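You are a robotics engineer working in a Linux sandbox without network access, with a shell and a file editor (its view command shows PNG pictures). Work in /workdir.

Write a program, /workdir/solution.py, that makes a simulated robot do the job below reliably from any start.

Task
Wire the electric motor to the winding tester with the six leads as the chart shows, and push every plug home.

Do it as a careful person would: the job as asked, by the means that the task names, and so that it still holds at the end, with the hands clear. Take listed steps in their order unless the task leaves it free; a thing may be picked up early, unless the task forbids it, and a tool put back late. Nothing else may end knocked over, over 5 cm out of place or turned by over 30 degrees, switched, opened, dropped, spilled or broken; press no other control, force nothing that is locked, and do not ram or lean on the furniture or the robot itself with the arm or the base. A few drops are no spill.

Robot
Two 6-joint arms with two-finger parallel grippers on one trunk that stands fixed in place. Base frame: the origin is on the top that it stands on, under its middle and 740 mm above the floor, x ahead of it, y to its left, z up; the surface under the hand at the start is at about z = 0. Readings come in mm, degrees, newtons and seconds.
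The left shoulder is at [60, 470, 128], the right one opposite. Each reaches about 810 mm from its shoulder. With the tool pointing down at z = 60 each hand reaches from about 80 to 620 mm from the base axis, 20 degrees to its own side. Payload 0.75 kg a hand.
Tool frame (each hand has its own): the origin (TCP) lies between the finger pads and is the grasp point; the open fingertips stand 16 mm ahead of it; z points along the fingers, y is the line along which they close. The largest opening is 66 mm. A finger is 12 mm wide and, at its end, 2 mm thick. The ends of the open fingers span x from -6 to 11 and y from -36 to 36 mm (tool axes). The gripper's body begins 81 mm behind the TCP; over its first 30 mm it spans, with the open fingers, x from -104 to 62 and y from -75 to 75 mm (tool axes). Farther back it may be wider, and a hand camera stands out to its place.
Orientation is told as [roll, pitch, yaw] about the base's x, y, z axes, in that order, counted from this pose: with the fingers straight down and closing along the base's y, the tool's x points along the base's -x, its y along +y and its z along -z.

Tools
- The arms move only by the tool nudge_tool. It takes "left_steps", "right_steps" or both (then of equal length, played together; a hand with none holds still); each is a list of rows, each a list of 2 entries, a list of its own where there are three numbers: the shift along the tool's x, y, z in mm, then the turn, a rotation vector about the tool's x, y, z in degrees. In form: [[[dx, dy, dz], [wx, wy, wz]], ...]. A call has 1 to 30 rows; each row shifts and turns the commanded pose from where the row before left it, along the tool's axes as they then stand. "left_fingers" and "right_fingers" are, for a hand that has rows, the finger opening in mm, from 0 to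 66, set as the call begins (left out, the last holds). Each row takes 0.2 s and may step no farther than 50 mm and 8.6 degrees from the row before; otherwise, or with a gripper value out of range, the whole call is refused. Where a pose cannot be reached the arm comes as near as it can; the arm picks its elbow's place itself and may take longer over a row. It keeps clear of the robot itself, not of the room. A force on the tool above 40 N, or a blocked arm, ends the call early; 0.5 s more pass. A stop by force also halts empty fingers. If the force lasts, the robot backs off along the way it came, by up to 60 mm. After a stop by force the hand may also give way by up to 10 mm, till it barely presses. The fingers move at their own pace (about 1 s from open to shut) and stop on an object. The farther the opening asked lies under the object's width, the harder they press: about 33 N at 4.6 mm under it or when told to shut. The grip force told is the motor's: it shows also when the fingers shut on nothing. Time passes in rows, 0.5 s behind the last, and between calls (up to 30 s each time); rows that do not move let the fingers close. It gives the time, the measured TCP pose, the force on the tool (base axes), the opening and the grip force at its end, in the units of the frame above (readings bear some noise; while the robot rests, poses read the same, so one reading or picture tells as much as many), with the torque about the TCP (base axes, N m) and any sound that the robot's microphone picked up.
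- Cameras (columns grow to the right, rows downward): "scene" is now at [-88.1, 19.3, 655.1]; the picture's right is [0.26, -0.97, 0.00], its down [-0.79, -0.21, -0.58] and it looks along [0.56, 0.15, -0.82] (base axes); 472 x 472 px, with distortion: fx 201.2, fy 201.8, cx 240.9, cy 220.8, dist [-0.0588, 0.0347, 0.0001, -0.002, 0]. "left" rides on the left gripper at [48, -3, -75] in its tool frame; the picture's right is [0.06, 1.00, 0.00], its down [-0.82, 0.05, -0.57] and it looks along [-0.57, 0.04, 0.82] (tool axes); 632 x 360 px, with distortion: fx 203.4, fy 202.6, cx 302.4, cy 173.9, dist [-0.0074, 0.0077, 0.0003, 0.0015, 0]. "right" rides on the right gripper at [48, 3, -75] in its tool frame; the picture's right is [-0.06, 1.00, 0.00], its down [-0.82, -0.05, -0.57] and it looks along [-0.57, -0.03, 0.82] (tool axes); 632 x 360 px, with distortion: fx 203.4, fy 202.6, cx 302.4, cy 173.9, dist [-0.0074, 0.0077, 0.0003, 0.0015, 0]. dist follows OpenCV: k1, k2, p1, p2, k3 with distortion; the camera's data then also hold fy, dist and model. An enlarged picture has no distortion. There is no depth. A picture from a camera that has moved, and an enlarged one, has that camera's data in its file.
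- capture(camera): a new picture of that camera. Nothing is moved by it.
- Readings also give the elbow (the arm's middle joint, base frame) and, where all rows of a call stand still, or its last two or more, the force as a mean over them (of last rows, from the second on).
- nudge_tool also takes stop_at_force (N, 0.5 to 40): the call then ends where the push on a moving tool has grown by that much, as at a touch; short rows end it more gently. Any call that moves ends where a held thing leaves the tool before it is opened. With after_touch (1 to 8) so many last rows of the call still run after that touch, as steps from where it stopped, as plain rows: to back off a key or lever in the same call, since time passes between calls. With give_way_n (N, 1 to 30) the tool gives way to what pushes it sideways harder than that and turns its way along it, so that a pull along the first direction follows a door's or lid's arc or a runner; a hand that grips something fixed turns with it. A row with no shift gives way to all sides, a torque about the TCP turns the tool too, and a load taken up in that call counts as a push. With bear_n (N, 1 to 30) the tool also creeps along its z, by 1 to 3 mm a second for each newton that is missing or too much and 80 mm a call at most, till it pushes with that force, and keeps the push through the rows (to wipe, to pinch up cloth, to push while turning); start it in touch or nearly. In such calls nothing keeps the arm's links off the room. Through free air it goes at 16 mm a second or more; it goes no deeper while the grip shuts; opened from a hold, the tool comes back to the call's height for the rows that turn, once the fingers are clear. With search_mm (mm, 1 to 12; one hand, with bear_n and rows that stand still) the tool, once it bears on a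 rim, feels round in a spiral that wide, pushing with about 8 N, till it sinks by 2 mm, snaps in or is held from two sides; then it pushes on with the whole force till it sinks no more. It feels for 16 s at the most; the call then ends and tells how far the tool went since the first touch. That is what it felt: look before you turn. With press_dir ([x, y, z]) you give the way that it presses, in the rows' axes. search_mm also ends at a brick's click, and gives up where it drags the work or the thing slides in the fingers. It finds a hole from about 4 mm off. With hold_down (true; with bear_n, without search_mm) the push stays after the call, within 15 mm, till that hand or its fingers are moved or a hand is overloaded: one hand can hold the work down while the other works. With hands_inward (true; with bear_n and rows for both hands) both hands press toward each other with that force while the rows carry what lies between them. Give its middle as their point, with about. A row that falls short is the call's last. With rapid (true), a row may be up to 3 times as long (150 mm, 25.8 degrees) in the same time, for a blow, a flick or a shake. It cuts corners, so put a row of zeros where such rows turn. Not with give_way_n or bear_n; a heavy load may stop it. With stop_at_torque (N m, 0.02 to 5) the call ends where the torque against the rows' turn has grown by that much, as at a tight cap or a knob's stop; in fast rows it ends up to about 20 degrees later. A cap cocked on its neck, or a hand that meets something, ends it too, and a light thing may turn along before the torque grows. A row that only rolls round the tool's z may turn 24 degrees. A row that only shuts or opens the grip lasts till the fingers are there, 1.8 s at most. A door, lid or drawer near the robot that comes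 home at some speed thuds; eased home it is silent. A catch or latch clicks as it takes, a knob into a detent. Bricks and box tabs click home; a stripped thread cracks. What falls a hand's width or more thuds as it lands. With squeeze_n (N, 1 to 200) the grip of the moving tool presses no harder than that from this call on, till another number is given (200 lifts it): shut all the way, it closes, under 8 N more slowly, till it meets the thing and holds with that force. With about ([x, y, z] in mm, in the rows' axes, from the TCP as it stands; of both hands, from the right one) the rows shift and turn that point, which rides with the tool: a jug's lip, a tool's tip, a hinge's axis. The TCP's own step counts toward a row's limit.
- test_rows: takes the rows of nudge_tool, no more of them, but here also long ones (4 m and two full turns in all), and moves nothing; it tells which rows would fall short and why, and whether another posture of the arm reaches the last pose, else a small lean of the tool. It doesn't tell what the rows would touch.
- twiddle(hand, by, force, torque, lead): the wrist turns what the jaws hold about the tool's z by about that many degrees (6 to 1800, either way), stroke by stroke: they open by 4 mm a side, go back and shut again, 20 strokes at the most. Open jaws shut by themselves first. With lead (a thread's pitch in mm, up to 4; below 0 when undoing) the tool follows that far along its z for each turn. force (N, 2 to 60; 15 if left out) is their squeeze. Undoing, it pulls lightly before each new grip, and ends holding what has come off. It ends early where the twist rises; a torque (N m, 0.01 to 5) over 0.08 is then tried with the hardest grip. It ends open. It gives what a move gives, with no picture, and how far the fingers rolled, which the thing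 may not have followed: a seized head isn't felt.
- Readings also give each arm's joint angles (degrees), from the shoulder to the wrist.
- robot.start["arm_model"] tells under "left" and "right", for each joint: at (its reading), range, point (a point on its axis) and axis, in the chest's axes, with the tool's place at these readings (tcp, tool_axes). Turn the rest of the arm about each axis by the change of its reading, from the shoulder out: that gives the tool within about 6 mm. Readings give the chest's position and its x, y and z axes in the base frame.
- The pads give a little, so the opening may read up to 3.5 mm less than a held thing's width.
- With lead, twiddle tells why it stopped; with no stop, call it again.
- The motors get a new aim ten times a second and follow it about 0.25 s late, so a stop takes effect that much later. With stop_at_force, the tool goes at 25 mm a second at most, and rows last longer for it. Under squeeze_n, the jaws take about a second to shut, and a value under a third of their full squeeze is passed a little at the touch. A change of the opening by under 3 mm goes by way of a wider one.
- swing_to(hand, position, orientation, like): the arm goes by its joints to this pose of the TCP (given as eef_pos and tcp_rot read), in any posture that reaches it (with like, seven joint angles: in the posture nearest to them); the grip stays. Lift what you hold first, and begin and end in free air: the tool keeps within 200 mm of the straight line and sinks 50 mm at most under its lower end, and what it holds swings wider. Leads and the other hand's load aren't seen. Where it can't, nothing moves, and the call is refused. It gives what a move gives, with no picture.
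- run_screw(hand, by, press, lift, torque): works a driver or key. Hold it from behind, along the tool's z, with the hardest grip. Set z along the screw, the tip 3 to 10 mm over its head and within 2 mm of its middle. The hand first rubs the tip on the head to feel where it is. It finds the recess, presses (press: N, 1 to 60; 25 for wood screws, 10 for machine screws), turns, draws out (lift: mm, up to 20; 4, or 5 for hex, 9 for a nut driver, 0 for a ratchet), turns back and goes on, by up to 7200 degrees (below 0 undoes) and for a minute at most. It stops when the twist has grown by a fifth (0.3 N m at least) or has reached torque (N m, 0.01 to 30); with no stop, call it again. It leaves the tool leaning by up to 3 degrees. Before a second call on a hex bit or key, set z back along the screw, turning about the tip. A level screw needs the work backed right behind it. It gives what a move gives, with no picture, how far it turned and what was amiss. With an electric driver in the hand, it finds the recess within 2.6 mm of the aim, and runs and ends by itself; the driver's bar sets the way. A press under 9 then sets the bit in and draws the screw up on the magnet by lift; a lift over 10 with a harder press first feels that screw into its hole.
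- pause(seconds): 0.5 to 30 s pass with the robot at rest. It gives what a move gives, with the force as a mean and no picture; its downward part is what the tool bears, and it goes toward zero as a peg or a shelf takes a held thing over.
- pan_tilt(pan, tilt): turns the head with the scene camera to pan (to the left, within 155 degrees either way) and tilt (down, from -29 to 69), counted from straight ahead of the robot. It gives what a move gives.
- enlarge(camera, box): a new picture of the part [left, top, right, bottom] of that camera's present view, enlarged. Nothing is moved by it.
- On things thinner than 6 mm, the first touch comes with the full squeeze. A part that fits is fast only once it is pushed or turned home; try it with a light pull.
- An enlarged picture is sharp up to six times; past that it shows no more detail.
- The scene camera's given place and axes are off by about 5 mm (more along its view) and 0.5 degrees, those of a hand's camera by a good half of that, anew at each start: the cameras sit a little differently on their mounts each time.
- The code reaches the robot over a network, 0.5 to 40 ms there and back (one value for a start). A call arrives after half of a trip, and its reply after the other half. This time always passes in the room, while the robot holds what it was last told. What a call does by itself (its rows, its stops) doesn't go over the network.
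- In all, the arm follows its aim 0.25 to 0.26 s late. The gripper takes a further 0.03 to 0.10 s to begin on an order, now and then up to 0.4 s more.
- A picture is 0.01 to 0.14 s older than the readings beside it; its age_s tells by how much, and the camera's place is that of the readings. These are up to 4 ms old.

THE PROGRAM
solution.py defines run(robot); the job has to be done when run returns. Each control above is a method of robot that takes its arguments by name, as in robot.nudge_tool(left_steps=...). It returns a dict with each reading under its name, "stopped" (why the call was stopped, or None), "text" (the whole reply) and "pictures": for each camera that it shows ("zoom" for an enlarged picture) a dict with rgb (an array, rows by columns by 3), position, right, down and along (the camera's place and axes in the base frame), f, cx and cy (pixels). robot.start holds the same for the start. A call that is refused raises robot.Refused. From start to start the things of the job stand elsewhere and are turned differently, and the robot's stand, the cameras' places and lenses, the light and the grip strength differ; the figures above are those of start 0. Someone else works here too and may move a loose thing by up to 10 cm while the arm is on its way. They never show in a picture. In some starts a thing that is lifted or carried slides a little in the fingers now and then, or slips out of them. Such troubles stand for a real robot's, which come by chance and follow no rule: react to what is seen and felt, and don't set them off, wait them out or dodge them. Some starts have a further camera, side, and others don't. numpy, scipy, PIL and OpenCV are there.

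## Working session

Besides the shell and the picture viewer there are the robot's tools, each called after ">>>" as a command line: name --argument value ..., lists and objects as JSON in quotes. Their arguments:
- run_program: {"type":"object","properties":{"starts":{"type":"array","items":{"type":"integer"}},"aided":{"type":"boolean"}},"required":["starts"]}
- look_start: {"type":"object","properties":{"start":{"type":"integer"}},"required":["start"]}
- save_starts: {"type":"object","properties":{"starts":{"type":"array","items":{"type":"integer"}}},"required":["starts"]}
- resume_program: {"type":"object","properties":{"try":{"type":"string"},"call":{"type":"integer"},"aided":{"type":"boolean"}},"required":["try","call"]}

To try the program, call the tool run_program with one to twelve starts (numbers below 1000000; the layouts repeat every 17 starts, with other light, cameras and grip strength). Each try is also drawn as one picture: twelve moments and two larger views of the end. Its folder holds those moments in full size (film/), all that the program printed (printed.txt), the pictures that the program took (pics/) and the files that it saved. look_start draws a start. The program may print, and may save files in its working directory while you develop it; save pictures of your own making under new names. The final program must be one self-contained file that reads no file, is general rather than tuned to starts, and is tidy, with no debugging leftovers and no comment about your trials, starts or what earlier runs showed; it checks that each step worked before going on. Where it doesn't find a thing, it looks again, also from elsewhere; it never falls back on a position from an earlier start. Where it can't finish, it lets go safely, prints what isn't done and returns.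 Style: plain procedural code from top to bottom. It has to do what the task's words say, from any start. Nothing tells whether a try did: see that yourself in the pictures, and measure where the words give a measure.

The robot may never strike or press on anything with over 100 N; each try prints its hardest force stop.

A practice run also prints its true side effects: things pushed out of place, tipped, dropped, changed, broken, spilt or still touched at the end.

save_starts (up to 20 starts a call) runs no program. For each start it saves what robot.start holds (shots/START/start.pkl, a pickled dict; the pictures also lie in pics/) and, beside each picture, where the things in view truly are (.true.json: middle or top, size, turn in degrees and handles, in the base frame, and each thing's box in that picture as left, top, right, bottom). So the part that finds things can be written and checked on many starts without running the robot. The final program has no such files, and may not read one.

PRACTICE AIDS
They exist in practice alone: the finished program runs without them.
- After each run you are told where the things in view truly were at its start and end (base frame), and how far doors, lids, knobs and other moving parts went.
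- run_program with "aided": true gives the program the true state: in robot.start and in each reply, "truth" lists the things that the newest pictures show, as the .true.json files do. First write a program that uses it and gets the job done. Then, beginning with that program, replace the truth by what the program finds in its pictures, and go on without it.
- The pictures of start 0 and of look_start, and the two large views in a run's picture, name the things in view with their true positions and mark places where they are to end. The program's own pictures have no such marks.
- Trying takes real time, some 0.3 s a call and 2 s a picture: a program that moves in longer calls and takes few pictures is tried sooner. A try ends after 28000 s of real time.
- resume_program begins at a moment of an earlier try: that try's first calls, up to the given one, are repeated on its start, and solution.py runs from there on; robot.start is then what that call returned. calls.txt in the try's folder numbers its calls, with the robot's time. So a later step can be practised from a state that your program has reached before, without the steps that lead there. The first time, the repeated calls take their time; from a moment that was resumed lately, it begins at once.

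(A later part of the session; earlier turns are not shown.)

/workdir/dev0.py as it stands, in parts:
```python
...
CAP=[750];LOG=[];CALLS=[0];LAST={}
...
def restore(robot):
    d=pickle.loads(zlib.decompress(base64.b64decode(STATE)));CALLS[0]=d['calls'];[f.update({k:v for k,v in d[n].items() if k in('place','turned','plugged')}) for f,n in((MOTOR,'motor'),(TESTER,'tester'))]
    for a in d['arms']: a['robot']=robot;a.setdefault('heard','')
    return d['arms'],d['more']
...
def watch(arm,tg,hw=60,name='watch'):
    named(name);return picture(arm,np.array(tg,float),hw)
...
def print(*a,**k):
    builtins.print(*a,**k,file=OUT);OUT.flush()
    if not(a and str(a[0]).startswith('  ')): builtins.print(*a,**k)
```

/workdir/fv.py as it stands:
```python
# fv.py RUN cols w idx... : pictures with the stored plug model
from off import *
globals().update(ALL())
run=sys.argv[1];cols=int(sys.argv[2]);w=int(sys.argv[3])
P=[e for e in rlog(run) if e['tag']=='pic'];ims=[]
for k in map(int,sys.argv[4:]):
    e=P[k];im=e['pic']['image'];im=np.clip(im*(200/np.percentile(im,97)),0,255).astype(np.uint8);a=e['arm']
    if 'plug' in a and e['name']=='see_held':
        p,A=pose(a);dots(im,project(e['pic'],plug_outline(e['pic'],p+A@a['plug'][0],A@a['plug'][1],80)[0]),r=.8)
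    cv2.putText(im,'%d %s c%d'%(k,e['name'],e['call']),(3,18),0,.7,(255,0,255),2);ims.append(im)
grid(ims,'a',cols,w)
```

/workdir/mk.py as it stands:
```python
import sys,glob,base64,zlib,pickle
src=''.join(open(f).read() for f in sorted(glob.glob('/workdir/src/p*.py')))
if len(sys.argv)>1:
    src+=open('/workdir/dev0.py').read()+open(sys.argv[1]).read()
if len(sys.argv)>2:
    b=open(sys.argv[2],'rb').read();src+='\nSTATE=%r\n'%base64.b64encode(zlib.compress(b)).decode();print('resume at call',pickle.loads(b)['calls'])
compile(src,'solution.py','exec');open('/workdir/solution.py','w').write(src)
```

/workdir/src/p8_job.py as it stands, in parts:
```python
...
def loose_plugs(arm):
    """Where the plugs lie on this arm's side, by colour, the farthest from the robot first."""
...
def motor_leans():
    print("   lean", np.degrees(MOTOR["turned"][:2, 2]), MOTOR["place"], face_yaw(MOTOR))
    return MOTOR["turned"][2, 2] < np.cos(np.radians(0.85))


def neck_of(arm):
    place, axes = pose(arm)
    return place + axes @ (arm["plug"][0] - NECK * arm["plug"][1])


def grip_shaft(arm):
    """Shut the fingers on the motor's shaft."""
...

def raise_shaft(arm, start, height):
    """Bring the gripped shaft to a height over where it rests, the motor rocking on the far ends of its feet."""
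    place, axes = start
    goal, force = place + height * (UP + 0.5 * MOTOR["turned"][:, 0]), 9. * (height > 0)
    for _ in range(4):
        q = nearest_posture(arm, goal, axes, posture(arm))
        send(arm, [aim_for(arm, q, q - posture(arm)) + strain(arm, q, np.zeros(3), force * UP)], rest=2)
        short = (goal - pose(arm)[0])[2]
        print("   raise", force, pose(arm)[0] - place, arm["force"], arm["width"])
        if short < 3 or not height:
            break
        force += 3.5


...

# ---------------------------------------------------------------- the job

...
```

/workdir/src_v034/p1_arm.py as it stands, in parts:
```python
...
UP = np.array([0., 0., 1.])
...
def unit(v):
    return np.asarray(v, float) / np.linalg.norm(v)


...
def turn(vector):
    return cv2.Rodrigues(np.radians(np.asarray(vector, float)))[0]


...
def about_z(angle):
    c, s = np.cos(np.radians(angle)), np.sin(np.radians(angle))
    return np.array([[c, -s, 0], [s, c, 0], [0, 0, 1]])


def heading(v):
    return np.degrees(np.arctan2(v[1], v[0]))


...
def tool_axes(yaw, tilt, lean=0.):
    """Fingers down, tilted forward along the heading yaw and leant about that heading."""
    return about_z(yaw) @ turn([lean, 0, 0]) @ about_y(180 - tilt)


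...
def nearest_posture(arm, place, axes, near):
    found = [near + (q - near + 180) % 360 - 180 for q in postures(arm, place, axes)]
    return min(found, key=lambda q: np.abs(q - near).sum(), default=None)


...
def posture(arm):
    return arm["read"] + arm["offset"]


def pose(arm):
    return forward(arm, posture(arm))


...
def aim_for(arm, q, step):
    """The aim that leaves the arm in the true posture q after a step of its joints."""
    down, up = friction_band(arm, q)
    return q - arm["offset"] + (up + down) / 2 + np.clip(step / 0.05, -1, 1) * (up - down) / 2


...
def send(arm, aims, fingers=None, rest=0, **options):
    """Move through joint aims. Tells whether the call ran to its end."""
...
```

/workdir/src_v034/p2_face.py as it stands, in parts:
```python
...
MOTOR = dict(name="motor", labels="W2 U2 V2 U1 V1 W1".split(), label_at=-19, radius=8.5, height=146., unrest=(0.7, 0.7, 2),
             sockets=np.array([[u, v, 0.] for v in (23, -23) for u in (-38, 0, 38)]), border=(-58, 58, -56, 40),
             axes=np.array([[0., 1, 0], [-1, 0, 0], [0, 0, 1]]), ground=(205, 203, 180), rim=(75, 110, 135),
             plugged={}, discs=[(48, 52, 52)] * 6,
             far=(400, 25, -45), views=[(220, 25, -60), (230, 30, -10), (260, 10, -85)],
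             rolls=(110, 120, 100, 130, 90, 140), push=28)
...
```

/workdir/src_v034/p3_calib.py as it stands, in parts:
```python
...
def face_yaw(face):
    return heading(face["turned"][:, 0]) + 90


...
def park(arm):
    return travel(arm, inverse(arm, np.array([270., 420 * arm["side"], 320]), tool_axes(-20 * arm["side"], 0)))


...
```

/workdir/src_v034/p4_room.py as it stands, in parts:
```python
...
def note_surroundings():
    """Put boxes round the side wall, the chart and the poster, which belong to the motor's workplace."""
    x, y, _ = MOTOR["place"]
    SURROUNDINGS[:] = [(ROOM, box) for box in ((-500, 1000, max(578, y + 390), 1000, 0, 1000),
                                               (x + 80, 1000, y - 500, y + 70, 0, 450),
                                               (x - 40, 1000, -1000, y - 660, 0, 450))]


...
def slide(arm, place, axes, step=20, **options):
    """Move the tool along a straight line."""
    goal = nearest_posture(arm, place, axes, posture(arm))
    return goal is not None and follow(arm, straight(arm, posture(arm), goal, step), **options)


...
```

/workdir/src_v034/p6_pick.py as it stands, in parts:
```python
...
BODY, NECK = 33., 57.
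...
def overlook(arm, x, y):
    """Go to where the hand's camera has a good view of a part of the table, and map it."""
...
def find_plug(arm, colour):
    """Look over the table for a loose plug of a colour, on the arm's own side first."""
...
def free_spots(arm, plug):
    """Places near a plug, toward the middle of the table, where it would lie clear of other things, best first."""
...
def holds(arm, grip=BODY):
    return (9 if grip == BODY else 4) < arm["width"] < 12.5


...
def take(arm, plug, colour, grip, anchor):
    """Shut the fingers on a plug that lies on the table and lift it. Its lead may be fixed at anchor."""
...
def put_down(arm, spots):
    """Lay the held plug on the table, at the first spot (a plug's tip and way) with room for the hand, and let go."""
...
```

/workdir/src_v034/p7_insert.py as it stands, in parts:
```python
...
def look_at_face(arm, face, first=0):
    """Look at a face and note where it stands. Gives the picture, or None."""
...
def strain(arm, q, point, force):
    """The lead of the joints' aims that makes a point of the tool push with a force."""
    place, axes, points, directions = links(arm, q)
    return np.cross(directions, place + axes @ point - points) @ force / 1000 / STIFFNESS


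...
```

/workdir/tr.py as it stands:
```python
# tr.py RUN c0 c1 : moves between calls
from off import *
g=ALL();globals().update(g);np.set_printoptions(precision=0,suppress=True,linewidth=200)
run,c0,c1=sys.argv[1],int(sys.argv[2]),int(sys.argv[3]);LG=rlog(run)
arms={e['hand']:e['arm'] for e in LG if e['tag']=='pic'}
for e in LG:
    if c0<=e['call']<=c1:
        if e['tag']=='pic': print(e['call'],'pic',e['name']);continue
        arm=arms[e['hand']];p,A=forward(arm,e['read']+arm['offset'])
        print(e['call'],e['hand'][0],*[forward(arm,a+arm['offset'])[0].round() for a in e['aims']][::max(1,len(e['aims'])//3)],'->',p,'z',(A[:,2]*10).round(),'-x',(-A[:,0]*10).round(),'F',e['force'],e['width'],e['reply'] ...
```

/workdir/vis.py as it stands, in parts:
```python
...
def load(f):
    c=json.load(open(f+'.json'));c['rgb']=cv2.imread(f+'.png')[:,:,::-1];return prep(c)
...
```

```bash
cd /workdir && cp -r src src_v037 && python - <<'E'
s=open('src/p8_job.py').read()
a=s.index('def raise_shaft');b=s.index('# ---------------------------------------------------------------- the job')
new='''def raise_shaft(arm, start, height, roll):
    """Bring the gripped shaft to a height, the motor rocking on its far end and rolled away from the robot."""
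    (place, axes), along = start, MOTOR["turned"][:, 0]
    rise = max(height - place[2], 0)
    goal, force = place + rise * (UP + 0.5 * along), min(rise, 12.)
    for _ in range(6):
        q = nearest_posture(arm, goal, turn(-roll * along) @ axes, posture(arm))
        send(arm, [aim_for(arm, q, q - posture(arm)) + strain(arm, q, np.zeros(3), force * UP)], rest=2)
        print("   raise", force, pose(arm)[0] - place, arm["force"], arm["width"])
        if (goal - pose(arm)[0])[2] < 3 or not rise:
            break
        force += 4.5


def draw_out(arm, far_plug, span):
    """Draw a held lead toward the robot, till it is a span from where its far plug lay."""
    corner = (MOTOR["place"] + MOTOR["turned"] @ [47, -80, 0]) * [1, 1, 0]
    leg = (neck_of(arm) - corner) * [1, 1, 0]
    length = np.linalg.norm(leg)
    bearing = max(205, 180 + np.degrees(np.arccos(min((corner[0] - 160) / (length + 50), 1))))
    spots = [corner + (length - 10) * about_z(b)[:, 0] for b in np.linspace(heading(leg) % 360, bearing, 4)[1:]]
    spots += [corner + (length + more) * about_z(bearing)[:, 0] for more in (10, 30, 50)]
    while np.linalg.norm(spots[-1] - far_plug) < span:
        spots.append(spots[-1] + [0, -25, 0])
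    for spot in spots:
        axes = tool_axes(heading(corner - spot), 15)
        place = spot + 28 * UP - axes @ (arm["plug"][0] - NECK * arm["plug"][1])
        slide(arm, place, axes, rest=1, free=False)
        print("   draw", spot, arm["force"], arm["width"], arm["reply"]["left_ft_force"], arm["reply"]["left_eef_pos"])
        if not holds(arm, NECK) or arm["force"] @ unit(corner - spot) > 22:
            break
    slide(arm, place + 20 * UP + 20 * unit(corner - spot), axes, free=False)


def free_lead(left, right, colour, far_plug, span):
    """Hold the motor up by its shaft and draw a lead from under it."""
    plug = find_plug(right, colour)
    if plug is None or not take(right, plug, colour, NECK, None):
        return
    spots = free_spots(right, plug)
    if grip_shaft(left):
        start = pose(left)
        raise_shaft(left, start, 80, 0)
        raise_shaft(left, start, 95, 6)
        draw_out(right, far_plug, span)
        for height in (80, 72, 0):
            raise_shaft(left, start, height, 0)
    send(left, [], 36, rest=3)
    place, axes = pose(left)
    slide(left, place - 50 * axes[:, 2], axes)
    put_down(right, spots)
    park(right)


def free_motor(left, right):
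    """Where the motor leans, it stands on the hindmost lead: free that."""
    hindmost = motor_leans() and next(iter(loose_plugs(left).items()))
    for span in (600, 750, 850):
        if not motor_leans():
            break
        free_lead(left, right, *hindmost, span)
        look_at_face(left, MOTOR)


'''
open('src/p8_job.py','w').write(s[:a]+new+s[b:])
E
cat > e30.py <<'E'
CAP[0]=130
_raise=raise_shaft
def raise_shaft(l,s,h,r):
    _raise(l,s,h,r)
    if r: watch(l,pose(l)[0],140)
_draw=draw_out
def draw_out(*a):
    _draw(*a);watch(ARMS[0],pose(ARMS[0])[0],140)
def experiment(robot):
    (L,R),_=restore(robot);ARMS[:]=L,R;note_surroundings();p0,y0=MOTOR['place'].copy(),face_yaw(MOTOR)
    free_lead(L,R,*next(iter(loose_plugs(L).items())),600);look_at_face(L,MOTOR)
    print('lean',np.degrees(MOTOR["turned"][:2,2]),MOTOR['place']-p0,round(face_yaw(MOTOR)-y0,1),CALLS[0],L['heard'])
    overlook(L,350,230)
E
python mk.py e30.py runs/037_start19/snap_survey.pkl
```

```text
resume at call 23
```

>>> resume_program --try "037_start19" --call 23

```text
start 19: the program crashed; ended at 42 s after 0 calls; force stops 0; side effects: none; picture: runs/038_start19/film.png
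truly, at the start (base frame, mm): grey lead middle [193.0, 131.0, 2.0]; grey plug middle [179.0, 412.0, 6.0], turned -178.0 degrees; grey plug middle [208.0, -149.0, 6.0], turned -178.0 degrees; red lead middle [239.0, 149.0, 2.0]; red plug middle [239.0, 430.0, 6.0], turned 179.0 degrees; red plug middle [240.0, -132.0, 6.0], turned 179.0 degrees; brown lead middle [284.0, 59.0, 2.0]; brown plug middle [286.0, 340.0, 6.0], turned 178.0 degrees; brown plug middle [283.0, -222.0, 6.0], turned 178.0 degrees; blue lead middle [317.0, 197.0, 2.0]; blue plug middle [322.0, 478.0, 6.0], turned 178.0 degrees; blue plug middle [314.0, -84.0, 6.0], turned 178.0 degrees; black lead middle [331.0, 75.0, 2.0]; black plug middle [344.0, 356.0, 6.0], turned 176.0 degrees; black plug middle [318.0, -206.0, 6.0], turned 176.0 degrees; yellow lead middle [433.0, 171.0, 3.0]
truly, at the end (base frame, mm): grey lead middle [193.0, 131.0, 2.0]; grey plug middle [179.0, 412.0, 6.0], turned -178.0 degrees; grey plug middle [208.0, -149.0, 6.0], turned -178.0 degrees; red lead middle [239.0, 149.0, 2.0]; red plug middle [239.0, 430.0, 6.0], turned 179.0 degrees; red plug middle [240.0, -132.0, 6.0], turned 179.0 degrees; brown lead middle [284.0, 59.0, 2.0]; brown plug middle [286.0, 340.0, 6.0], turned 178.0 degrees; brown plug middle [283.0, -222.0, 6.0], turned 178.0 degrees; blue lead middle [317.0, 197.0, 2.0]; blue plug middle [322.0, 478.0, 6.0], turned 178.0 degrees; blue plug middle [314.0, -84.0, 6.0], turned 178.0 degrees; black lead middle [331.0, 75.0, 2.0]; black plug middle [344.0, 356.0, 6.0], turned 176.0 degrees; black plug middle [318.0, -206.0, 6.0], turned 176.0 degrees; yellow lead middle [433.0, 171.0, 3.0]
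Traceback (most recent call last):
  File "solution.py", line 1385, in run
    try: experiment(Counted(robot))
         ~~~~~~~~~~^^^^^^^^^^^^^^^^
  File "solution.py", line 1409, in experiment
    (L,R),_=restore(robot);ARMS[:]=L,R;note_surroundings();p0,y0=MOTOR['place'].copy(),face_yaw(MOTOR)
                           ^^^^
NameError: name 'ARMS' is not defined
```

```bash
cd /workdir && sed -i '1a ARMS=[]' e30.py && python mk.py e30.py runs/037_start19/snap_survey.pkl; tail -8 dev0.py
```

```text
resume at call 23
def heard():
    t=LAST['reply']['text'];return [l for l in t.split('\n') if any(w in l.lower() for w in('sound','click','hear','thud','stop','felt','sank','went'))]

import builtins
OUT=open('out.txt','w')
def print(*a,**k):
    builtins.print(*a,**k,file=OUT);OUT.flush()
    if not(a and str(a[0]).startswith('  ')): builtins.print(*a,**k)
```

>>> resume_program --try "037_start19" --call 23

```text
start 19: the program ran to its end; ended at 118 s after 48 calls; force stops 0; side effects: none; picture: runs/039_start19/film.png
truly, at the start (base frame, mm): grey lead middle [193.0, 131.0, 2.0]; grey plug middle [179.0, 412.0, 6.0], turned -178.0 degrees; grey plug middle [208.0, -149.0, 6.0], turned -178.0 degrees; red lead middle [239.0, 149.0, 2.0]; red plug middle [239.0, 430.0, 6.0], turned 179.0 degrees; red plug middle [240.0, -132.0, 6.0], turned 179.0 degrees; brown lead middle [284.0, 59.0, 2.0]; brown plug middle [286.0, 340.0, 6.0], turned 178.0 degrees; brown plug middle [283.0, -222.0, 6.0], turned 178.0 degrees; blue lead middle [317.0, 197.0, 2.0]; blue plug middle [322.0, 478.0, 6.0], turned 178.0 degrees; blue plug middle [314.0, -84.0, 6.0], turned 178.0 degrees; black lead middle [331.0, 75.0, 2.0]; black plug middle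 [344.0, 356.0, 6.0], turned 176.0 degrees; black plug middle [318.0, -206.0, 6.0], turned 176.0 degrees; yellow lead middle [433.0, 171.0, 3.0]
truly, at the end (base frame, mm): grey lead middle [193.0, 131.0, 2.0]; grey plug middle [179.0, 412.0, 6.0], turned -178.0 degrees; grey plug middle [208.0, -149.0, 6.0], turned -178.0 degrees; red lead middle [239.0, 149.0, 2.0]; red plug middle [239.0, 430.0, 6.0], turned 179.0 degrees; red plug middle [240.0, -132.0, 6.0], turned 179.0 degrees; brown lead middle [284.0, 59.0, 2.0]; brown plug middle [286.0, 340.0, 6.0], turned 178.0 degrees; brown plug middle [283.0, -222.0, 6.0], turned 178.0 degrees; blue lead middle [317.0, 197.0, 2.0]; blue plug middle [322.0, 478.0, 6.0], turned 178.0 degrees; blue plug middle [314.0, -84.0, 6.0], turned 178.0 degrees; black lead middle [331.0, 75.0, 2.0]; black plug middle [344.0, 356.0, 6.0], turned 174.0 degrees; black plug middle [318.0, -206.0, 6.0], turned 176.0 degrees; yellow lead middle [333.0, 169.0, 4.0]
lean [ 0.28 -0.39] [-0.88  6.79 -1.82] 0.6 69
```

```bash
cd /workdir && cat runs/039_start19/out.txt | tail -32; python fv.py 039_start19 2 600 5 6 7 8
```

```text
   candidate 0.47 [ 402.5 -102.5    6. ] 270.0
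      [pic 3 call 30]
   on table 0.44 0.98 [ 402.4  -103.23    5.47] -91 -2
   on table 0.35 0.54 [402.53 -97.25   5.76] 89 1
   grasp 57.0 (18, np.int64(-38), 0)
      [pic 4 call 32]
   on table 0.37 1.00 [ 402.57 -108.15    7.68] -93 2
   closed 5.5 [-0.69  4.31  4.74] [-4.5 -3.4  5.9] yellow
   shaft 45 9.0 [ 0.98  1.16 -1.61]
   raise 11.929061520477546 [ 0.25 -4.88  9.05] [  2.1   0.5 -16.1] 8.9
   raise 12.0 [ -0.63 -10.06  21.7 ] [ -6.    0.9 -15.8] 9.0
   raise 16.5 [ -0.38 -11.19  23.34] [ -1.5   2.  -20.3] 9.0
      [pic 5 call 44]
   draw [314.86 -52.29   0.  ] [-2.5 -4.1 -0.5] 5.5 [-0.3, 0.9, -19.4] [456.2, 354.1, 78.1]
   draw [254.41 -25.1    0.  ] [-2.  -5.4 -0.4] 5.5 [0.2, 1.1, -19.3] [456.5, 353.8, 78.7]
   draw [201.89  15.33   0.  ] [-0.6 -6.4 -0.5] 5.5 [-0.3, 0.2, -19.4] [456.8, 353.5, 79.2]
   draw [187.93   1.01   0.  ] [ 1.   5.8 -1.4] 5.5 [-2.0, 0.2, -19.0] [457.2, 353.3, 79.8]
   draw [173.96 -13.31   0.  ] [ 2.   6.  -1.1] 5.5 [-0.9, 0.5, -19.4] [457.4, 353.1, 80.2]
   draw [160.   -27.62   0.  ] [ 1.6  6.5 -0.4] 5.5 [0.4, -0.2, -19.5] [457.4, 352.8, 80.8]
   draw [160.   -52.62   0.  ] [-0.7  5.7 -1.4] 5.5 [1.1, -0.1, -18.6] [457.5, 352.6, 81.1]
   draw [160.   -77.62   0.  ] [ 0.7  5.8 -1.6] 5.5 [1.3, -0.6, -19.1] [457.5, 352.1, 81.1]
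   draw [ 160.   -102.62    0.  ] [ 0.4  5.  -1.2] 5.5 [1.3, 0.7, -17.6] [457.5, 352.0, 81.3]
      [pic 6 call 55]
   raise 11.929061520477546 [-0.32 -3.95  9.37] [  5.3   2.2 -10.8] 9.0
   raise 3.9290615204775463 [-0.58  1.62 -1.09] [ 0.3  4.1 -5.8] 9.0
   raise 8.429061520477546 [-0.58  1.52 -0.99] [ -0.1   3.1 -12.4] 9.0
   raise 12.929061520477546 [-0.77  0.41  1.3 ] [  1.1   2.1 -12.9] 9.0
   raise 0 [-0.78  3.79 -5.56] [-1.2  1.8 -1.2] 9.0
      [pic 7 call 69]
   face 1.00 of 0.87 [-0.88  6.79 -1.82] [-2.17  0.    0.6 ]
lean [ 0.28 -0.39] [-0.88  6.79 -1.82] 0.6 69 
      [pic 8 call 71]
```

View /workdir/v/a.png

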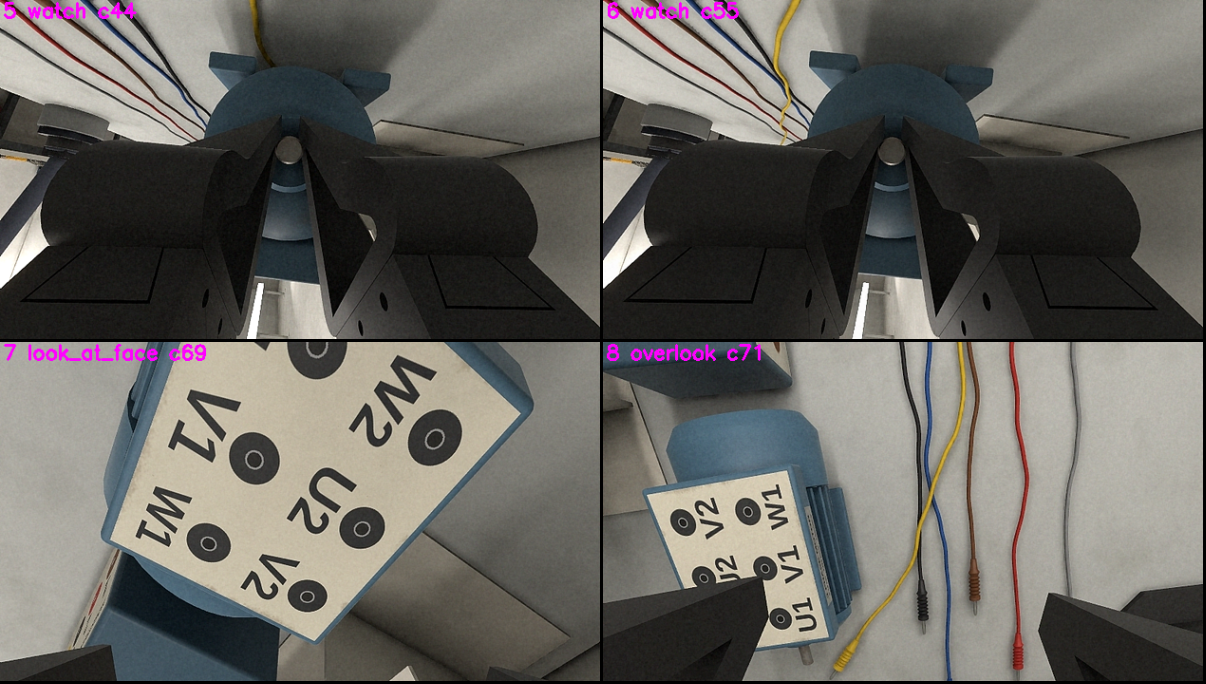

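```bash
cd /workdir; grep -n "hand:" runs/032_start2/out.txt | head -20; grep -n "hand:" runs/032_start10/out.txt | head; grep -n "== " runs/032_start2/out.txt | head -60
```

```text
25:right hand: stopped in row 3 (right hand): the force on the tool changed by as much as was asked; the commanded pose now lies on the row's line, as far along as the tool got
62:left hand: stopped in row 22 (left hand): the held thing left the tool; the commanded pose is now the measured one
92:left hand: stopped in row 2 (left hand): the force on the tool passed its limit at 40 N (the readings are from after the stop); the commanded pose is now the measured one
93:left hand: stopped in row 3 (left hand): the force on the tool passed its limit at 49 N (the readings are from after the stop); the commanded pose is now the measured one
95:left hand: stopped in row 3 (left hand): the force on the tool passed its limit at 40 N (the readings are from after the stop); the commanded pose is now the measured one
124:left hand: stopped in row 2 (left hand): the force on the tool passed its limit at 47 N (the readings are from after the stop); the commanded pose is now the measured one
125:left hand: stopped in row 3 (left hand): the force on the tool passed its limit at 45 N (the readings are from after the stop); the commanded pose is now the measured one
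127:left hand: stopped in row 3 (left hand): the force on the tool passed its limit at 45 N (the readings are from after the stop); the commanded pose is now the measured one
233:right hand: stopped in row 8 (right hand): the force on the tool passed its limit at 40 N (the readings are from after the stop); the commanded pose is now the measured one
251:right hand: stopped in row 9 (right hand): the force on the tool passed its limit at 40 N (the readings are from after the stop); the commanded pose is now the measured one
269:right hand: stopped in row 9 (right hand): the force on the tool passed its limit at 40 N (the readings are from after the stop); the commanded pose is now the measured one
512:left hand: stopped in row 1 (left hand): the held thing left the tool; the commanded pose is now the measured one
533:left hand: stopped in row 1 (left hand): the force on the tool passed its limit at 40 N (the readings are from after the stop); the commanded pose is now the measured one
650:left hand: stopped in row 1 (left hand): the held thing left the tool; the commanded pose is now the measured one
741:left hand: stopped in row 2 (left hand): the force on the tool changed by as much as was asked (hand on the robot's body); the commanded pose now lies on the row's line, as far along as the tool got
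825:left hand: stopped in row 1 (left hand): the force on the tool changed by as much as was asked (hand on the robot's body); the commanded pose now lies on the row's line, as far along as the tool got
954:left hand: stopped in row 1 (left hand): the force on the tool changed by as much as was asked (hand on the robot's body); the commanded pose now lies on the row's line, as far along as the tool got
1335:left hand: stopped in row 3 (left hand): the force on the tool changed by as much as was asked; the commanded pose now lies on the row's line, as far along as the tool got
1434:left hand: stopped in row 4 (left hand): the force on the tool changed by as much as was asked; the commanded pose now lies on the row's line, as far along as the tool got
1448:left hand: stopped in row 9 (left hand): the force on the tool passed its limit at 42 N (the readings are from after the stop); the commanded pose is now the measured one
61:left hand: stopped in row 22 (left hand): the held thing left the tool; the commanded pose is now the measured one
512:left hand: stopped in row 1 (left hand): the force on the tool passed its limit at 40 N (the readings are from after the stop); the commanded pose is now the measured one
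1274:left hand: stopped in row 5 (left hand): the held thing left the tool; the commanded pose is now the measured one
1750:left hand: stopped in row 14 (left hand): the arm was blocked; the commanded pose is now the measured one
2609:left hand: stopped in row 3 (left hand): the arm was blocked (arm near the robot's body); the commanded pose is now the measured one
2693:left hand: stopped in row 2 (left hand): the force on the tool passed its limit at 41 N (the readings are from after the stop); the commanded pose is now the measured one
4177:left hand: stopped in row 4 (left hand): the force on the tool passed its limit at 45 N (the readings are from after the stop); the commanded pose is now the measured one
140:   == tester yellow 0
179:   == tester black 0
218:   == tester brown 0
236:   == tester brown 1
254:   == tester brown 2
272:   == tester brown 3
346:   == tester red 0
385:   == tester grey 0
426:   == tester blue 0
465:   == motor yellow 0
499:   == motor yellow 1
519:   == motor yellow 2
540:   == motor yellow 3
559:   == motor yellow 4
578:   == motor yellow 5
636:   == motor yellow 6
659:   == motor grey 0
743:   == motor grey 1
827:   == motor grey 2
849:   == motor grey 3
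932:   == motor grey 4
956:   == motor grey 5
978:   == motor grey 6
1003:   == motor red 0
1026:   == motor red 1
1049:   == motor red 2
1072:   == motor red 3
1095:   == motor red 4
1118:   == motor red 5
1141:   == motor red 6
1166:   == motor black 0
1225:   == motor blue 0
1248:   == motor blue 1
1271:   == motor blue 2
1294:   == motor blue 3
1318:   == motor blue 4
1342:   == motor blue 5
1367:   == motor blue 6
1394:   == motor brown 0
1417:   == motor brown 1
1441:   == motor brown 2
1449:   == motor brown 3
1457:   == motor brown 4
1467:   == motor brown 5
1475:   == motor brown 6
1485:   == motor yellow 0
1505:   == motor yellow 1
1525:   == motor yellow 2
1551:   == motor yellow 3
1571:   == motor yellow 4
1594:   == motor yellow 5
1617:   == motor yellow 6
1642:   == motor grey 0
1666:   == motor grey 1
1689:   == motor grey 2
1711:   == motor grey 3
1773:   == motor grey 4
1796:   == motor grey 5
1819:   == motor grey 6
1844:   == motor red 0
```

```bash
cd /workdir && sed -n '218,290p' runs/032_start2/out.txt | cut -c1-130 | grep -v "rim\|push"; echo ......; sed -n '659,743p' runs/032_start2/out.txt | cut -c1-130 | grep -v "rim\|push"
```

```text
   == tester brown 0
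      [pic 60 call 270]
   candidate 0.50 [ 284.5 -217.5    6. ] 270.0
      [pic 61 call 271]
   on table 0.42 0.98 [ 284.82 -218.49    9.42] -91 -3
   on table 0.31 0.57 [ 284.87 -212.46    9.79] 90 3
   grasp 33.0 (28, 0, 0)
      [pic 62 call 273]
   on table 0.57 0.98 [ 284.14 -219.63    6.83] -91 -1
   closed 10.8 [-1.29  0.17  1.64] [-1.3  1.3 10.1] yellow
      [pic 63 call 279]
   held 0.99 [-23.62  -0.71  26.48] [-50.98  -0.36  26.15] [-23.69   0.    26.69]
      [pic 64 call 281]
   face 0.86 of 0.75 [ 0.    0.27 -0.12] [ 0.04 -0.06  0.01]
   roll -22
right hand: stopped in row 8 (right hand): the force on the tool passed its limit at 40 N (the readings are from after the stop); 
      [pic 65 call 288]
   face 0.89 of 0.90 [-0.23 -0.34  0.04] [ 0.02  0.01 -0.04]
   == tester brown 1
      [pic 66 call 290]
   candidate 0.52 [ 322.5 -216.5    6. ] 282.0
      [pic 67 call 291]
   on table 0.50 0.98 [ 322.48 -216.08    9.42] -78 -3
   on table 0.37 0.56 [ 321.21 -210.05   10.13] 103 -10
   grasp 33.0 (28, 0, 0)
      [pic 68 call 293]
   on table 0.47 0.93 [ 321.25 -217.37    6.95] -78 -1
   closed 10.8 [-1.96 -0.34  1.21] [-2.6  0.6 10.4] yellow
      [pic 69 call 298]
   held 0.91 [-23.87  -0.7   27.11] [-50.66  -0.35  26.78] [-23.7    0.    26.22]
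      [pic 70 call 300]
   face 0.87 of 0.76 [ 0.19  0.06 -0.02] [-0.   -0.    0.03]
   roll -22
right hand: stopped in row 9 (right hand): the force on the tool passed its limit at 40 N (the readings are from after the stop); 
      [pic 71 call 307]
   face 0.90 of 0.90 [-0.28  0.21  0.14] [0.01 0.07 0.03]
   == tester brown 2
      [pic 72 call 309]
   candidate 0.54 [ 359.5 -208.5    6. ] 282.0
      [pic 73 call 310]
   on table 0.43 0.99 [ 359.64 -210.02    6.4 ] -78 -1
   on table 0.34 0.53 [ 358.42 -204.16    6.08] 102 0
   grasp 33.0 (28, 0, 0)
      [pic 74 call 312]
   on table 0.58 0.89 [ 358.64 -210.64    6.86] -78 -1
   closed 10.8 [-1.13  0.37  1.43] [-0.4  3.5 14.1] yellow
      [pic 75 call 317]
   held 0.92 [-23.46  -0.86  26.75] [-50.71  -0.64  26.67] [-23.98   0.    26.63]
      [pic 76 call 319]
   face 0.88 of 0.76 [ 0.1  -0.25 -0.11] [-0.05 -0.03 -0.02]
   roll -22
right hand: stopped in row 9 (right hand): the force on the tool passed its limit at 40 N (the readings are from after the stop); 
      [pic 77 call 326]
   face 0.93 of 0.90 [-0.04  0.13  0.02] [-0.02  0.   -0.04]
   == tester brown 3
      [pic 78 call 328]
   candidate 0.50 [ 325.5 -198.5    6. ] 276.0
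      [pic 79 call 329]
   on table 0.43 0.98 [ 326.37 -201.52    6.47] -82 -2
   on table 0.35 0.57 [ 325.53 -195.11   10.18] 99 -11
   grasp 33.0 (28, 0, 0)
      [pic 80 call 331]
   on table 0.59 0.92 [ 325.6  -201.72    6.96] -82 -1
   closed 10.8 [0.49 1.01 1.57] [-0.6  1.2  6.9] yellow
      [pic 81 call 337]
   held 0.92 [-24.31  -0.4   27.04] [-50.84   0.13  26.43] [-24.3    0.    26.93]
      [pic 82 call 339]
   face 0.91 of 0.76 [-0.08  0.11 -0.15] [ 0.05 -0.04  0.03]
   roll -22
   roll -22
      [pic 83 call 342]
   held 0.97 [-24.8   -0.99  26.36] [-51.5   -0.83  25.12] [-24.31  -0.4   27.04]
   socket 0.51 [-0.4  1.  -0. ]
......
   == motor grey 0
      [pic 163 call 716]
   candidate 0.33 [181.5 389.5   6. ] 78.0
      [pic 164 call 717]
   on table 0.14 0.34 [182.32 402.67  10.24] 73 13
   on table 0.18 0.43 [179.91 394.13   6.13] -94 0
   candidate 0.28 [176.5 361.5   6. ] 258.0
      [pic 165 call 718]
   on table 0.19 0.22 [181.93 367.2    6.01] -102 -1
   on table 0.15 0.24 [180.9  365.38  10.2 ] 82 13
   candidate 0.28 [172.5 220.5   6. ] 102.0
      [pic 166 call 719]
   on table 0.19 0.34 [178.45 224.77  10.22] 98 -9
   on table 0.21 0.26 [181.77 209.76   9.83] -77 15
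      [pic 167 call 721]
   candidate 0.47 [180.5 423.5   6. ] 90.0
      [pic 168 call 722]
   on table 0.23 0.64 [179.44 410.69  10.59] 84 8
   on table 0.22 0.43 [179.76 405.33  10.31] -89 11
   candidate 0.40 [115.5 454.5   6. ] 270.0
      [pic 169 call 723]
   on table 0.12 0.21 [113.97 477.99   6.  ] -83 -1
   on table 0.11 0.22 [117.28 465.95  10.16] 95 -13
   candidate 0.37 [115.5 482.5   6. ] 90.0
      [pic 170 call 724]
   on table 0.10 0.22 [117.31 463.78  10.37] 82 13
   on table 0.12 0.23 [120.3  481.23   5.85] -88 1
      [pic 171 call 726]
   candidate 0.40 [228.5 114.5   6. ] 306.0
      [pic 172 call 727]
   on table 0.19 0.37 [227.43 116.92  10.02] -48 17
   on table 0.20 0.31 [227.81 113.72   5.81] 135 1
   candidate 0.29 [210.5 136.5   6. ] 138.0
      [pic 173 call 728]
   on table 0.20 0.40 [225.47 116.91  10.27] 138 -15
   on table 0.19 0.35 [226.55 116.94  10.16] -46 -10
   candidate 0.29 [292.5  69.5   6. ] 324.0
      [pic 174 call 729]
   on table 0.17 0.29 [272.67  79.97  10.29] -38 -8
   on table 0.16 0.35 [269.69  79.97  10.02] 146 17
      [pic 175 call 731]
   candidate 0.46 [179.5 423.5   6. ] 90.0
      [pic 176 call 732]
   on table 0.23 0.67 [178.84 409.01  10.85] 87 -2
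   on table 0.19 0.47 [179.92 405.67   6.05] -94 0
   candidate 0.36 [116.5 447.5   6. ] 258.0
      [pic 177 call 733]
   on table 0.10 0.30 [119.93 471.12   5.73] -93 5
   on table 0.10 0.34 [119.34 469.67   6.03] 85 -1
   candidate 0.30 [ 91.5 416.5   6. ] 228.0
      [pic 178 call 734]
   on table 0.11 0.15 [103.96 428.36  10.17] -126 13
   on table 0.09 0.23 [103.35 431.3   10.05] 54 -11
      [pic 179 call 736]
   candidate 0.32 [179.5 369.5   6. ] 258.0
      [pic 180 call 737]
   on table 0.15 0.37 [179.43 393.93   5.96] -96 5
   on table 0.15 0.18 [179.93 366.28   6.  ] 81 3
   candidate 0.31 [180.5 288.5   6. ] 270.0
      [pic 181 call 738]
   on table 0.25 0.30 [184.66 287.93  10.03] -82 17
   on table 0.23 0.33 [184.75 294.27  10.03] 79 16
   candidate 0.28 [174.5 227.5   6. ] 96.0
      [pic 182 call 739]
   on table 0.23 0.37 [181.88 226.6   10.23] 98 -13
   on table 0.25 0.30 [177.67 235.93   5.92] -93 -2
      [pic 183 call 741]
   candidate 0.35 [26.5 33.5  6. ] 138.0
      [pic 184 call 742]
   on table 0.12 0.19 [40.78 23.64 10.12] 133 -15
   on table 0.12 0.21 [45.24 16.95 10.05] -50 17
   candidate 0.33 [47.5 12.5  6. ] 312.0
      [pic 185 call 743]
   on table 0.10 0.19 [40.03 24.53 10.11] -40 14
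   on table 0.11 0.21 [39.75 24.79 10.11] 133 -14
   candidate 0.29 [226.5 115.5   6. ] 144.0
      [pic 186 call 744]
   on table 0.27 0.36 [233.36 103.86  10.07] 141 -18
   on table 0.29 0.33 [235.89 101.94  10.03] -39 10
   grasp 33.0 (28, 0, 0)
      [pic 187 call 746]
   on table 0.23 0.92 [176.14 406.89   9.58] 87 -2
left hand: stopped in row 2 (left hand): the force on the tool changed by as much as was asked (hand on the robot's body); the com
   closed 0.0 [ 1.62 -2.48 40.66] [ 0.3 -0.7  1.6] yellow
   == motor grey 1
```

```bash
cd /workdir && python fv.py 032_start2 2 632 167 168 176 187; python tr.py 032_start2 744 752; ls runs/032_start2 | head -30
```

```text
744 pic confirm_plug
745 l [180. 407. 115.] [179. 407.  88.] [179. 407.  63.] -> [181. 407.  91.] z [ 0.  4. -9.] -x [0. 9. 4.] F [-0. -0.  3.] 16.4 
746 pic take
747 l [180. 406.  71.] [178. 405.  52.] [176. 404.  32.] -> [179. 404.  58.] z [ 0.  4. -9.] -x [0. 9. 4.] F [  6. -12.  11.] 14.9 
748 l [178. 404.  45.] [176. 404.  32.] -> [178. 405.  57.] z [ 0.  4. -9.] -x [0. 9. 4.] F [  7. -14.   9.] 14.9 
749 l [178. 404.  44.] [177. 404.  32.] -> [178. 405.  57.] z [ 0.  4. -9.] -x [0. 9. 4.] F [  6. -14.  10.] 14.6 
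750 l [177. 404.  44.] [176. 404.  32.] -> [178. 405.  57.] z [ 0.  4. -9.] -x [0. 9. 4.] F [  8. -15.  10.] 14.6 
751 l [178. 405.  52.] [178. 405.  42.] [177. 405.  32.] [177. 405.  23.] -> [178. 402.  60.] z [ 0.  4. -9.] -x [0. 9. 4.] F [ 1. -8.  7.] 15.8 
752 l -> [178. 402.  59.] z [ 0.  4. -9.] -x [0. 9. 4.] F [ 0. -1.  2.] 0.0 
calls.txt
film
film.png
log.pkl
out.txt
pics
printed.txt
snap_freed.pkl
snap_m_black_1060.pkl
snap_m_blue_1120.pkl
snap_m_blue_1901.pkl
snap_m_blue_2724.pkl
snap_m_blue_3138.pkl
snap_m_blue_3454.pkl
snap_m_blue_3701.pkl
snap_m_brown_1300.pkl
snap_m_brown_2081.pkl
snap_m_brown_2736.pkl
snap_m_brown_3151.pkl
snap_m_brown_3466.pkl
snap_m_brown_3713.pkl
snap_m_grey_1580.pkl
snap_m_grey_2362.pkl
snap_m_grey_2816.pkl
snap_m_grey_3225.pkl
snap_m_grey_3512.pkl
snap_m_grey_714.pkl
snap_m_red_1713.pkl
snap_m_red_2524.pkl
snap_m_red_2978.pkl
```

View /workdir/v/a.png

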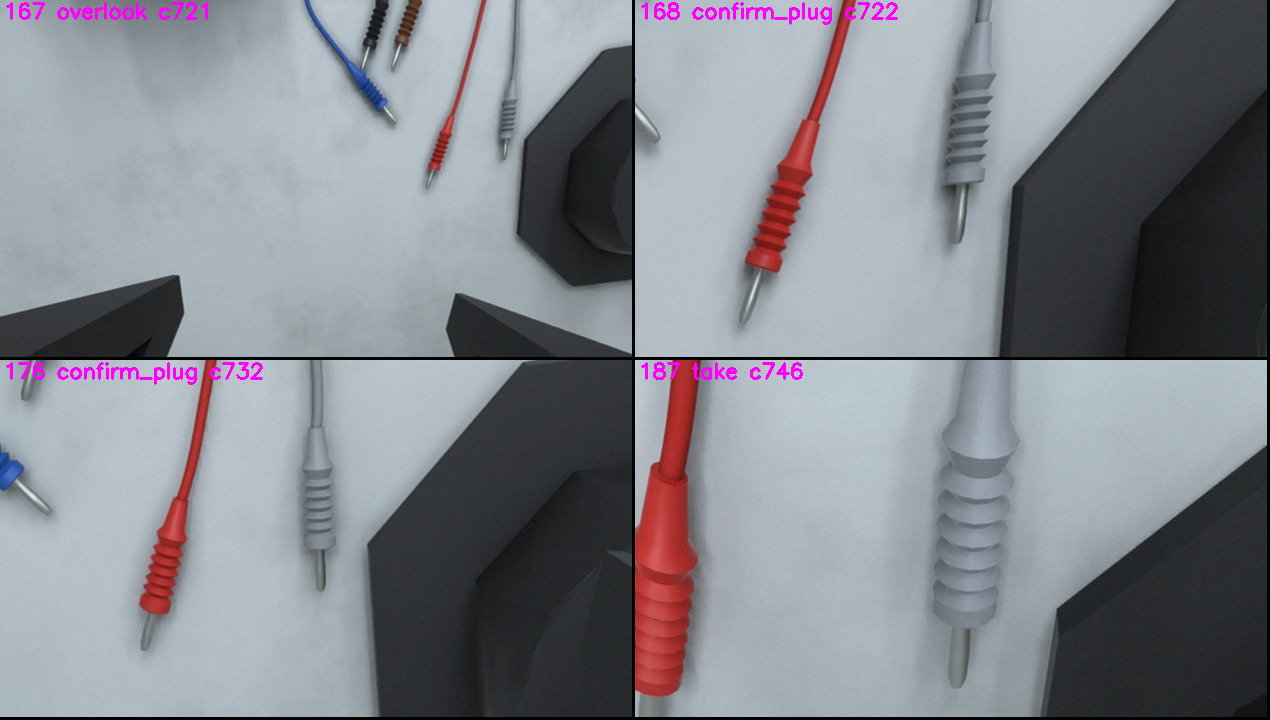

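```bash
cd /workdir && ls shots | tr '\n' ' '; python - <<'E'
import json,glob,numpy as np
for s in range(17):
    P={}
    for f in glob.glob(f'shots/{s}/pics/*.true.json')+glob.glob(f'shots/{s}/*.true.json'):
        d=json.load(open(f))
        if s==0 and not P: print(str(d)[:300])
        for t in (d if isinstance(d,list) else d.get('things',[])):
            if 'plug' in t['name']: P[(t['name'][:3],round(t['middle'][1]))]=t['middle']
    print(s,[(k[0],int(v[0]),int(v[1])) for k,v in sorted(P.items(),key=lambda kv:kv[1][0])[:4]], 'maxy',max([int(v[1]) for v in P.values()],default=0),'miny',min([int(v[1]) for v in P.values()],default=0))
E
ls runs/032_start2/film
```

```text
0 1 10 11 12 13 14 15 16 2 3 4 5 6 7 8 9 {'time_s': 0.0, 'things': [{'name': 'grey lead', 'centre': [173.0, 109.0, 2.0], 'corners': [[138.0, -141.0, 6.0], [138.0, -141.0, 6.0], [209.0, 358.0, 6.0], [209.0, 358.0, 6.0]], 'top_z': 6.0, 'box': [174, 240, 308, 295]}, {'name': 'grey plug', 'centre': [213.0, 387.0, 6.0], 'size': [12.0, 12.0, 62.
00_0s.png
01_107s.png
02_230s.png
03_562s.png
04_963s.png
05_1462s.png
06_2005s.png
07_2750s.png
08_3394s.png
09_4170s.png
10_4872s.png
11_5715s.pngTraceback (most recent call last):
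  File "<stdin>", line 8, in <module>
KeyError: 'middle'
```

```bash
cd /workdir && python - <<'E'
import json,glob,numpy as np
for s in range(17):
    P={}
    for f in glob.glob(f'shots/{s}/pics/*.true.json')+glob.glob(f'shots/{s}/*.true.json'):
        d=json.load(open(f))
        for t in d['things']:
            if 'plug' in t['name']: P[(t['name'][:3],round(t['centre'][1]))]=t['centre']
    print(s,[(k[0],int(v[0]),int(v[1])) for k,v in sorted(P.items(),key=lambda kv:kv[1][0])[:4]], 'maxy',max([int(v[1]) for v in P.values()],default=0),'miny',min([int(v[1]) for v in P.values()],default=0))
E
python -c "
import cv2
a=cv2.imread('/workdir/runs/032_start2/film/00_0s.png');print(a.shape)"
```

```text
0 [('gre', 134, -169), ('red', 190, -162), ('gre', 213, 387), ('red', 248, 397)] maxy 521 miny -256
1 [('gre', 123, -329), ('red', 185, -235), ('gre', 202, 228), ('red', 250, 323)] maxy 323 miny -329
2 [('gre', 179, 412), ('gre', 208, -149), ('red', 239, 430), ('red', 240, -132)] maxy 478 miny -222
3 [('gre', 183, 243), ('red', 195, 346), ('gre', 197, -319), ('red', 251, -213)] maxy 412 miny -319
4 [('gre', 167, 230), ('gre', 182, -331), ('red', 263, -147), ('red', 272, 411)] maxy 411 miny -331
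5 [('gre', 139, -309), ('gre', 185, 251), ('red', 231, 401), ('red', 264, -160)] maxy 401 miny -309
6 [('bro', 131, -269), ('red', 132, 297), ('gre', 136, 181), ('red', 196, -254)] maxy 355 miny -374
7 [('gre', 215, 254), ('gre', 222, -308), ('red', 260, -98), ('blu', 276, 334)] maxy 455 miny -325
8 [('gre', 109, 209), ('bro', 175, 252), ('red', 224, -201), ('gre', 239, -337)] maxy 375 miny -337
9 [('gre', 124, 304), ('bro', 201, 272), ('red', 219, -122), ('gre', 236, -247)] maxy 433 miny -278
10 [('red', 149, -277), ('gre', 198, 314), ('gre', 223, -248), ('red', 246, 268)] maxy 356 miny -313
11 [('gre', 208, -377), ('gre', 209, 185), ('red', 216, 322), ('red', 240, -239)] maxy 322 miny -377
12 [('red', 264, -170), ('red', 273, 392), ('bro', 297, 271), ('bro', 307, -291)] maxy 410 miny -309
13 [('gre', 150, 267), ('red', 189, -207), ('red', 203, 354), ('gre', 238, -262)] maxy 415 miny -274
14 [('gre', 147, -350), ('red', 168, 277), ('red', 192, -275), ('gre', 206, 209)] maxy 393 miny -350
15 [('gre', 72, -289), ('gre', 149, 268), ('red', 197, 378), ('red', 201, -184)] maxy 406 miny -289
16 [('red', 68, 261), ('gre', 107, 357), ('red', 110, -299), ('gre', 129, -204)] maxy 387 miny -299
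(400, 640, 3)
```

View /workdir/runs/032_start2/film/03_562s.png

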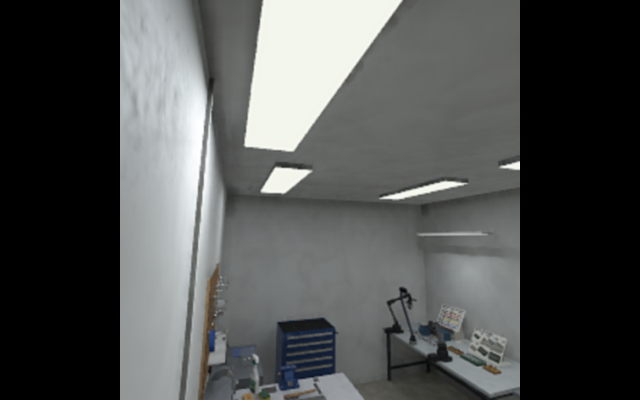

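```bash
cd /workdir && ls shots/16/pics; python - <<'E'
import cv2,json,numpy as np
ims=[cv2.resize(cv2.imread(f'shots/{s}/pics/000_scene.png'),(708,708),interpolation=cv2.INTER_CUBIC)[200:] for s in (16,15)]
cv2.imwrite('v/a.png',np.hstack(ims))
for s in (16,15):
    print([(t['name'][:4],t['centre'],t.get('turn',t.get('turn_deg'))) for t in json.load(open(f'shots/{s}/pics/000_scene.true.json'))['things'] if 'plug' in t['name']][:4])
print(json.load(open('shots/16/pics/000_scene.true.json'))['things'][1])
E
```

```text
000_left.json
000_left.png
000_left.true.json
000_right.json
000_right.png
000_right.true.json
000_scene.json
000_scene.png
000_scene.true.json
000_side.json
000_side.png
000_side.true.json
[('grey', [107.0, 357.0, 6.0], None), ('grey', [129.0, -204.0, 6.0], None), ('red ', [68.0, 261.0, 6.0], None), ('red ', [110.0, -299.0, 6.0], None)]
[('grey', [149.0, 268.0, 6.0], None), ('grey', [72.0, -289.0, 6.0], None), ('red ', [197.0, 378.0, 6.0], None), ('red ', [201.0, -184.0, 6.0], None)]
{'name': 'grey plug', 'centre': [107.0, 357.0, 6.0], 'size': [12.0, 12.0, 62.0], 'yaw': -179.0, 'tilt': 90, 'foot_top_z': [0.0, 12.0], 'box': [114, 267, 131, 271]}
```

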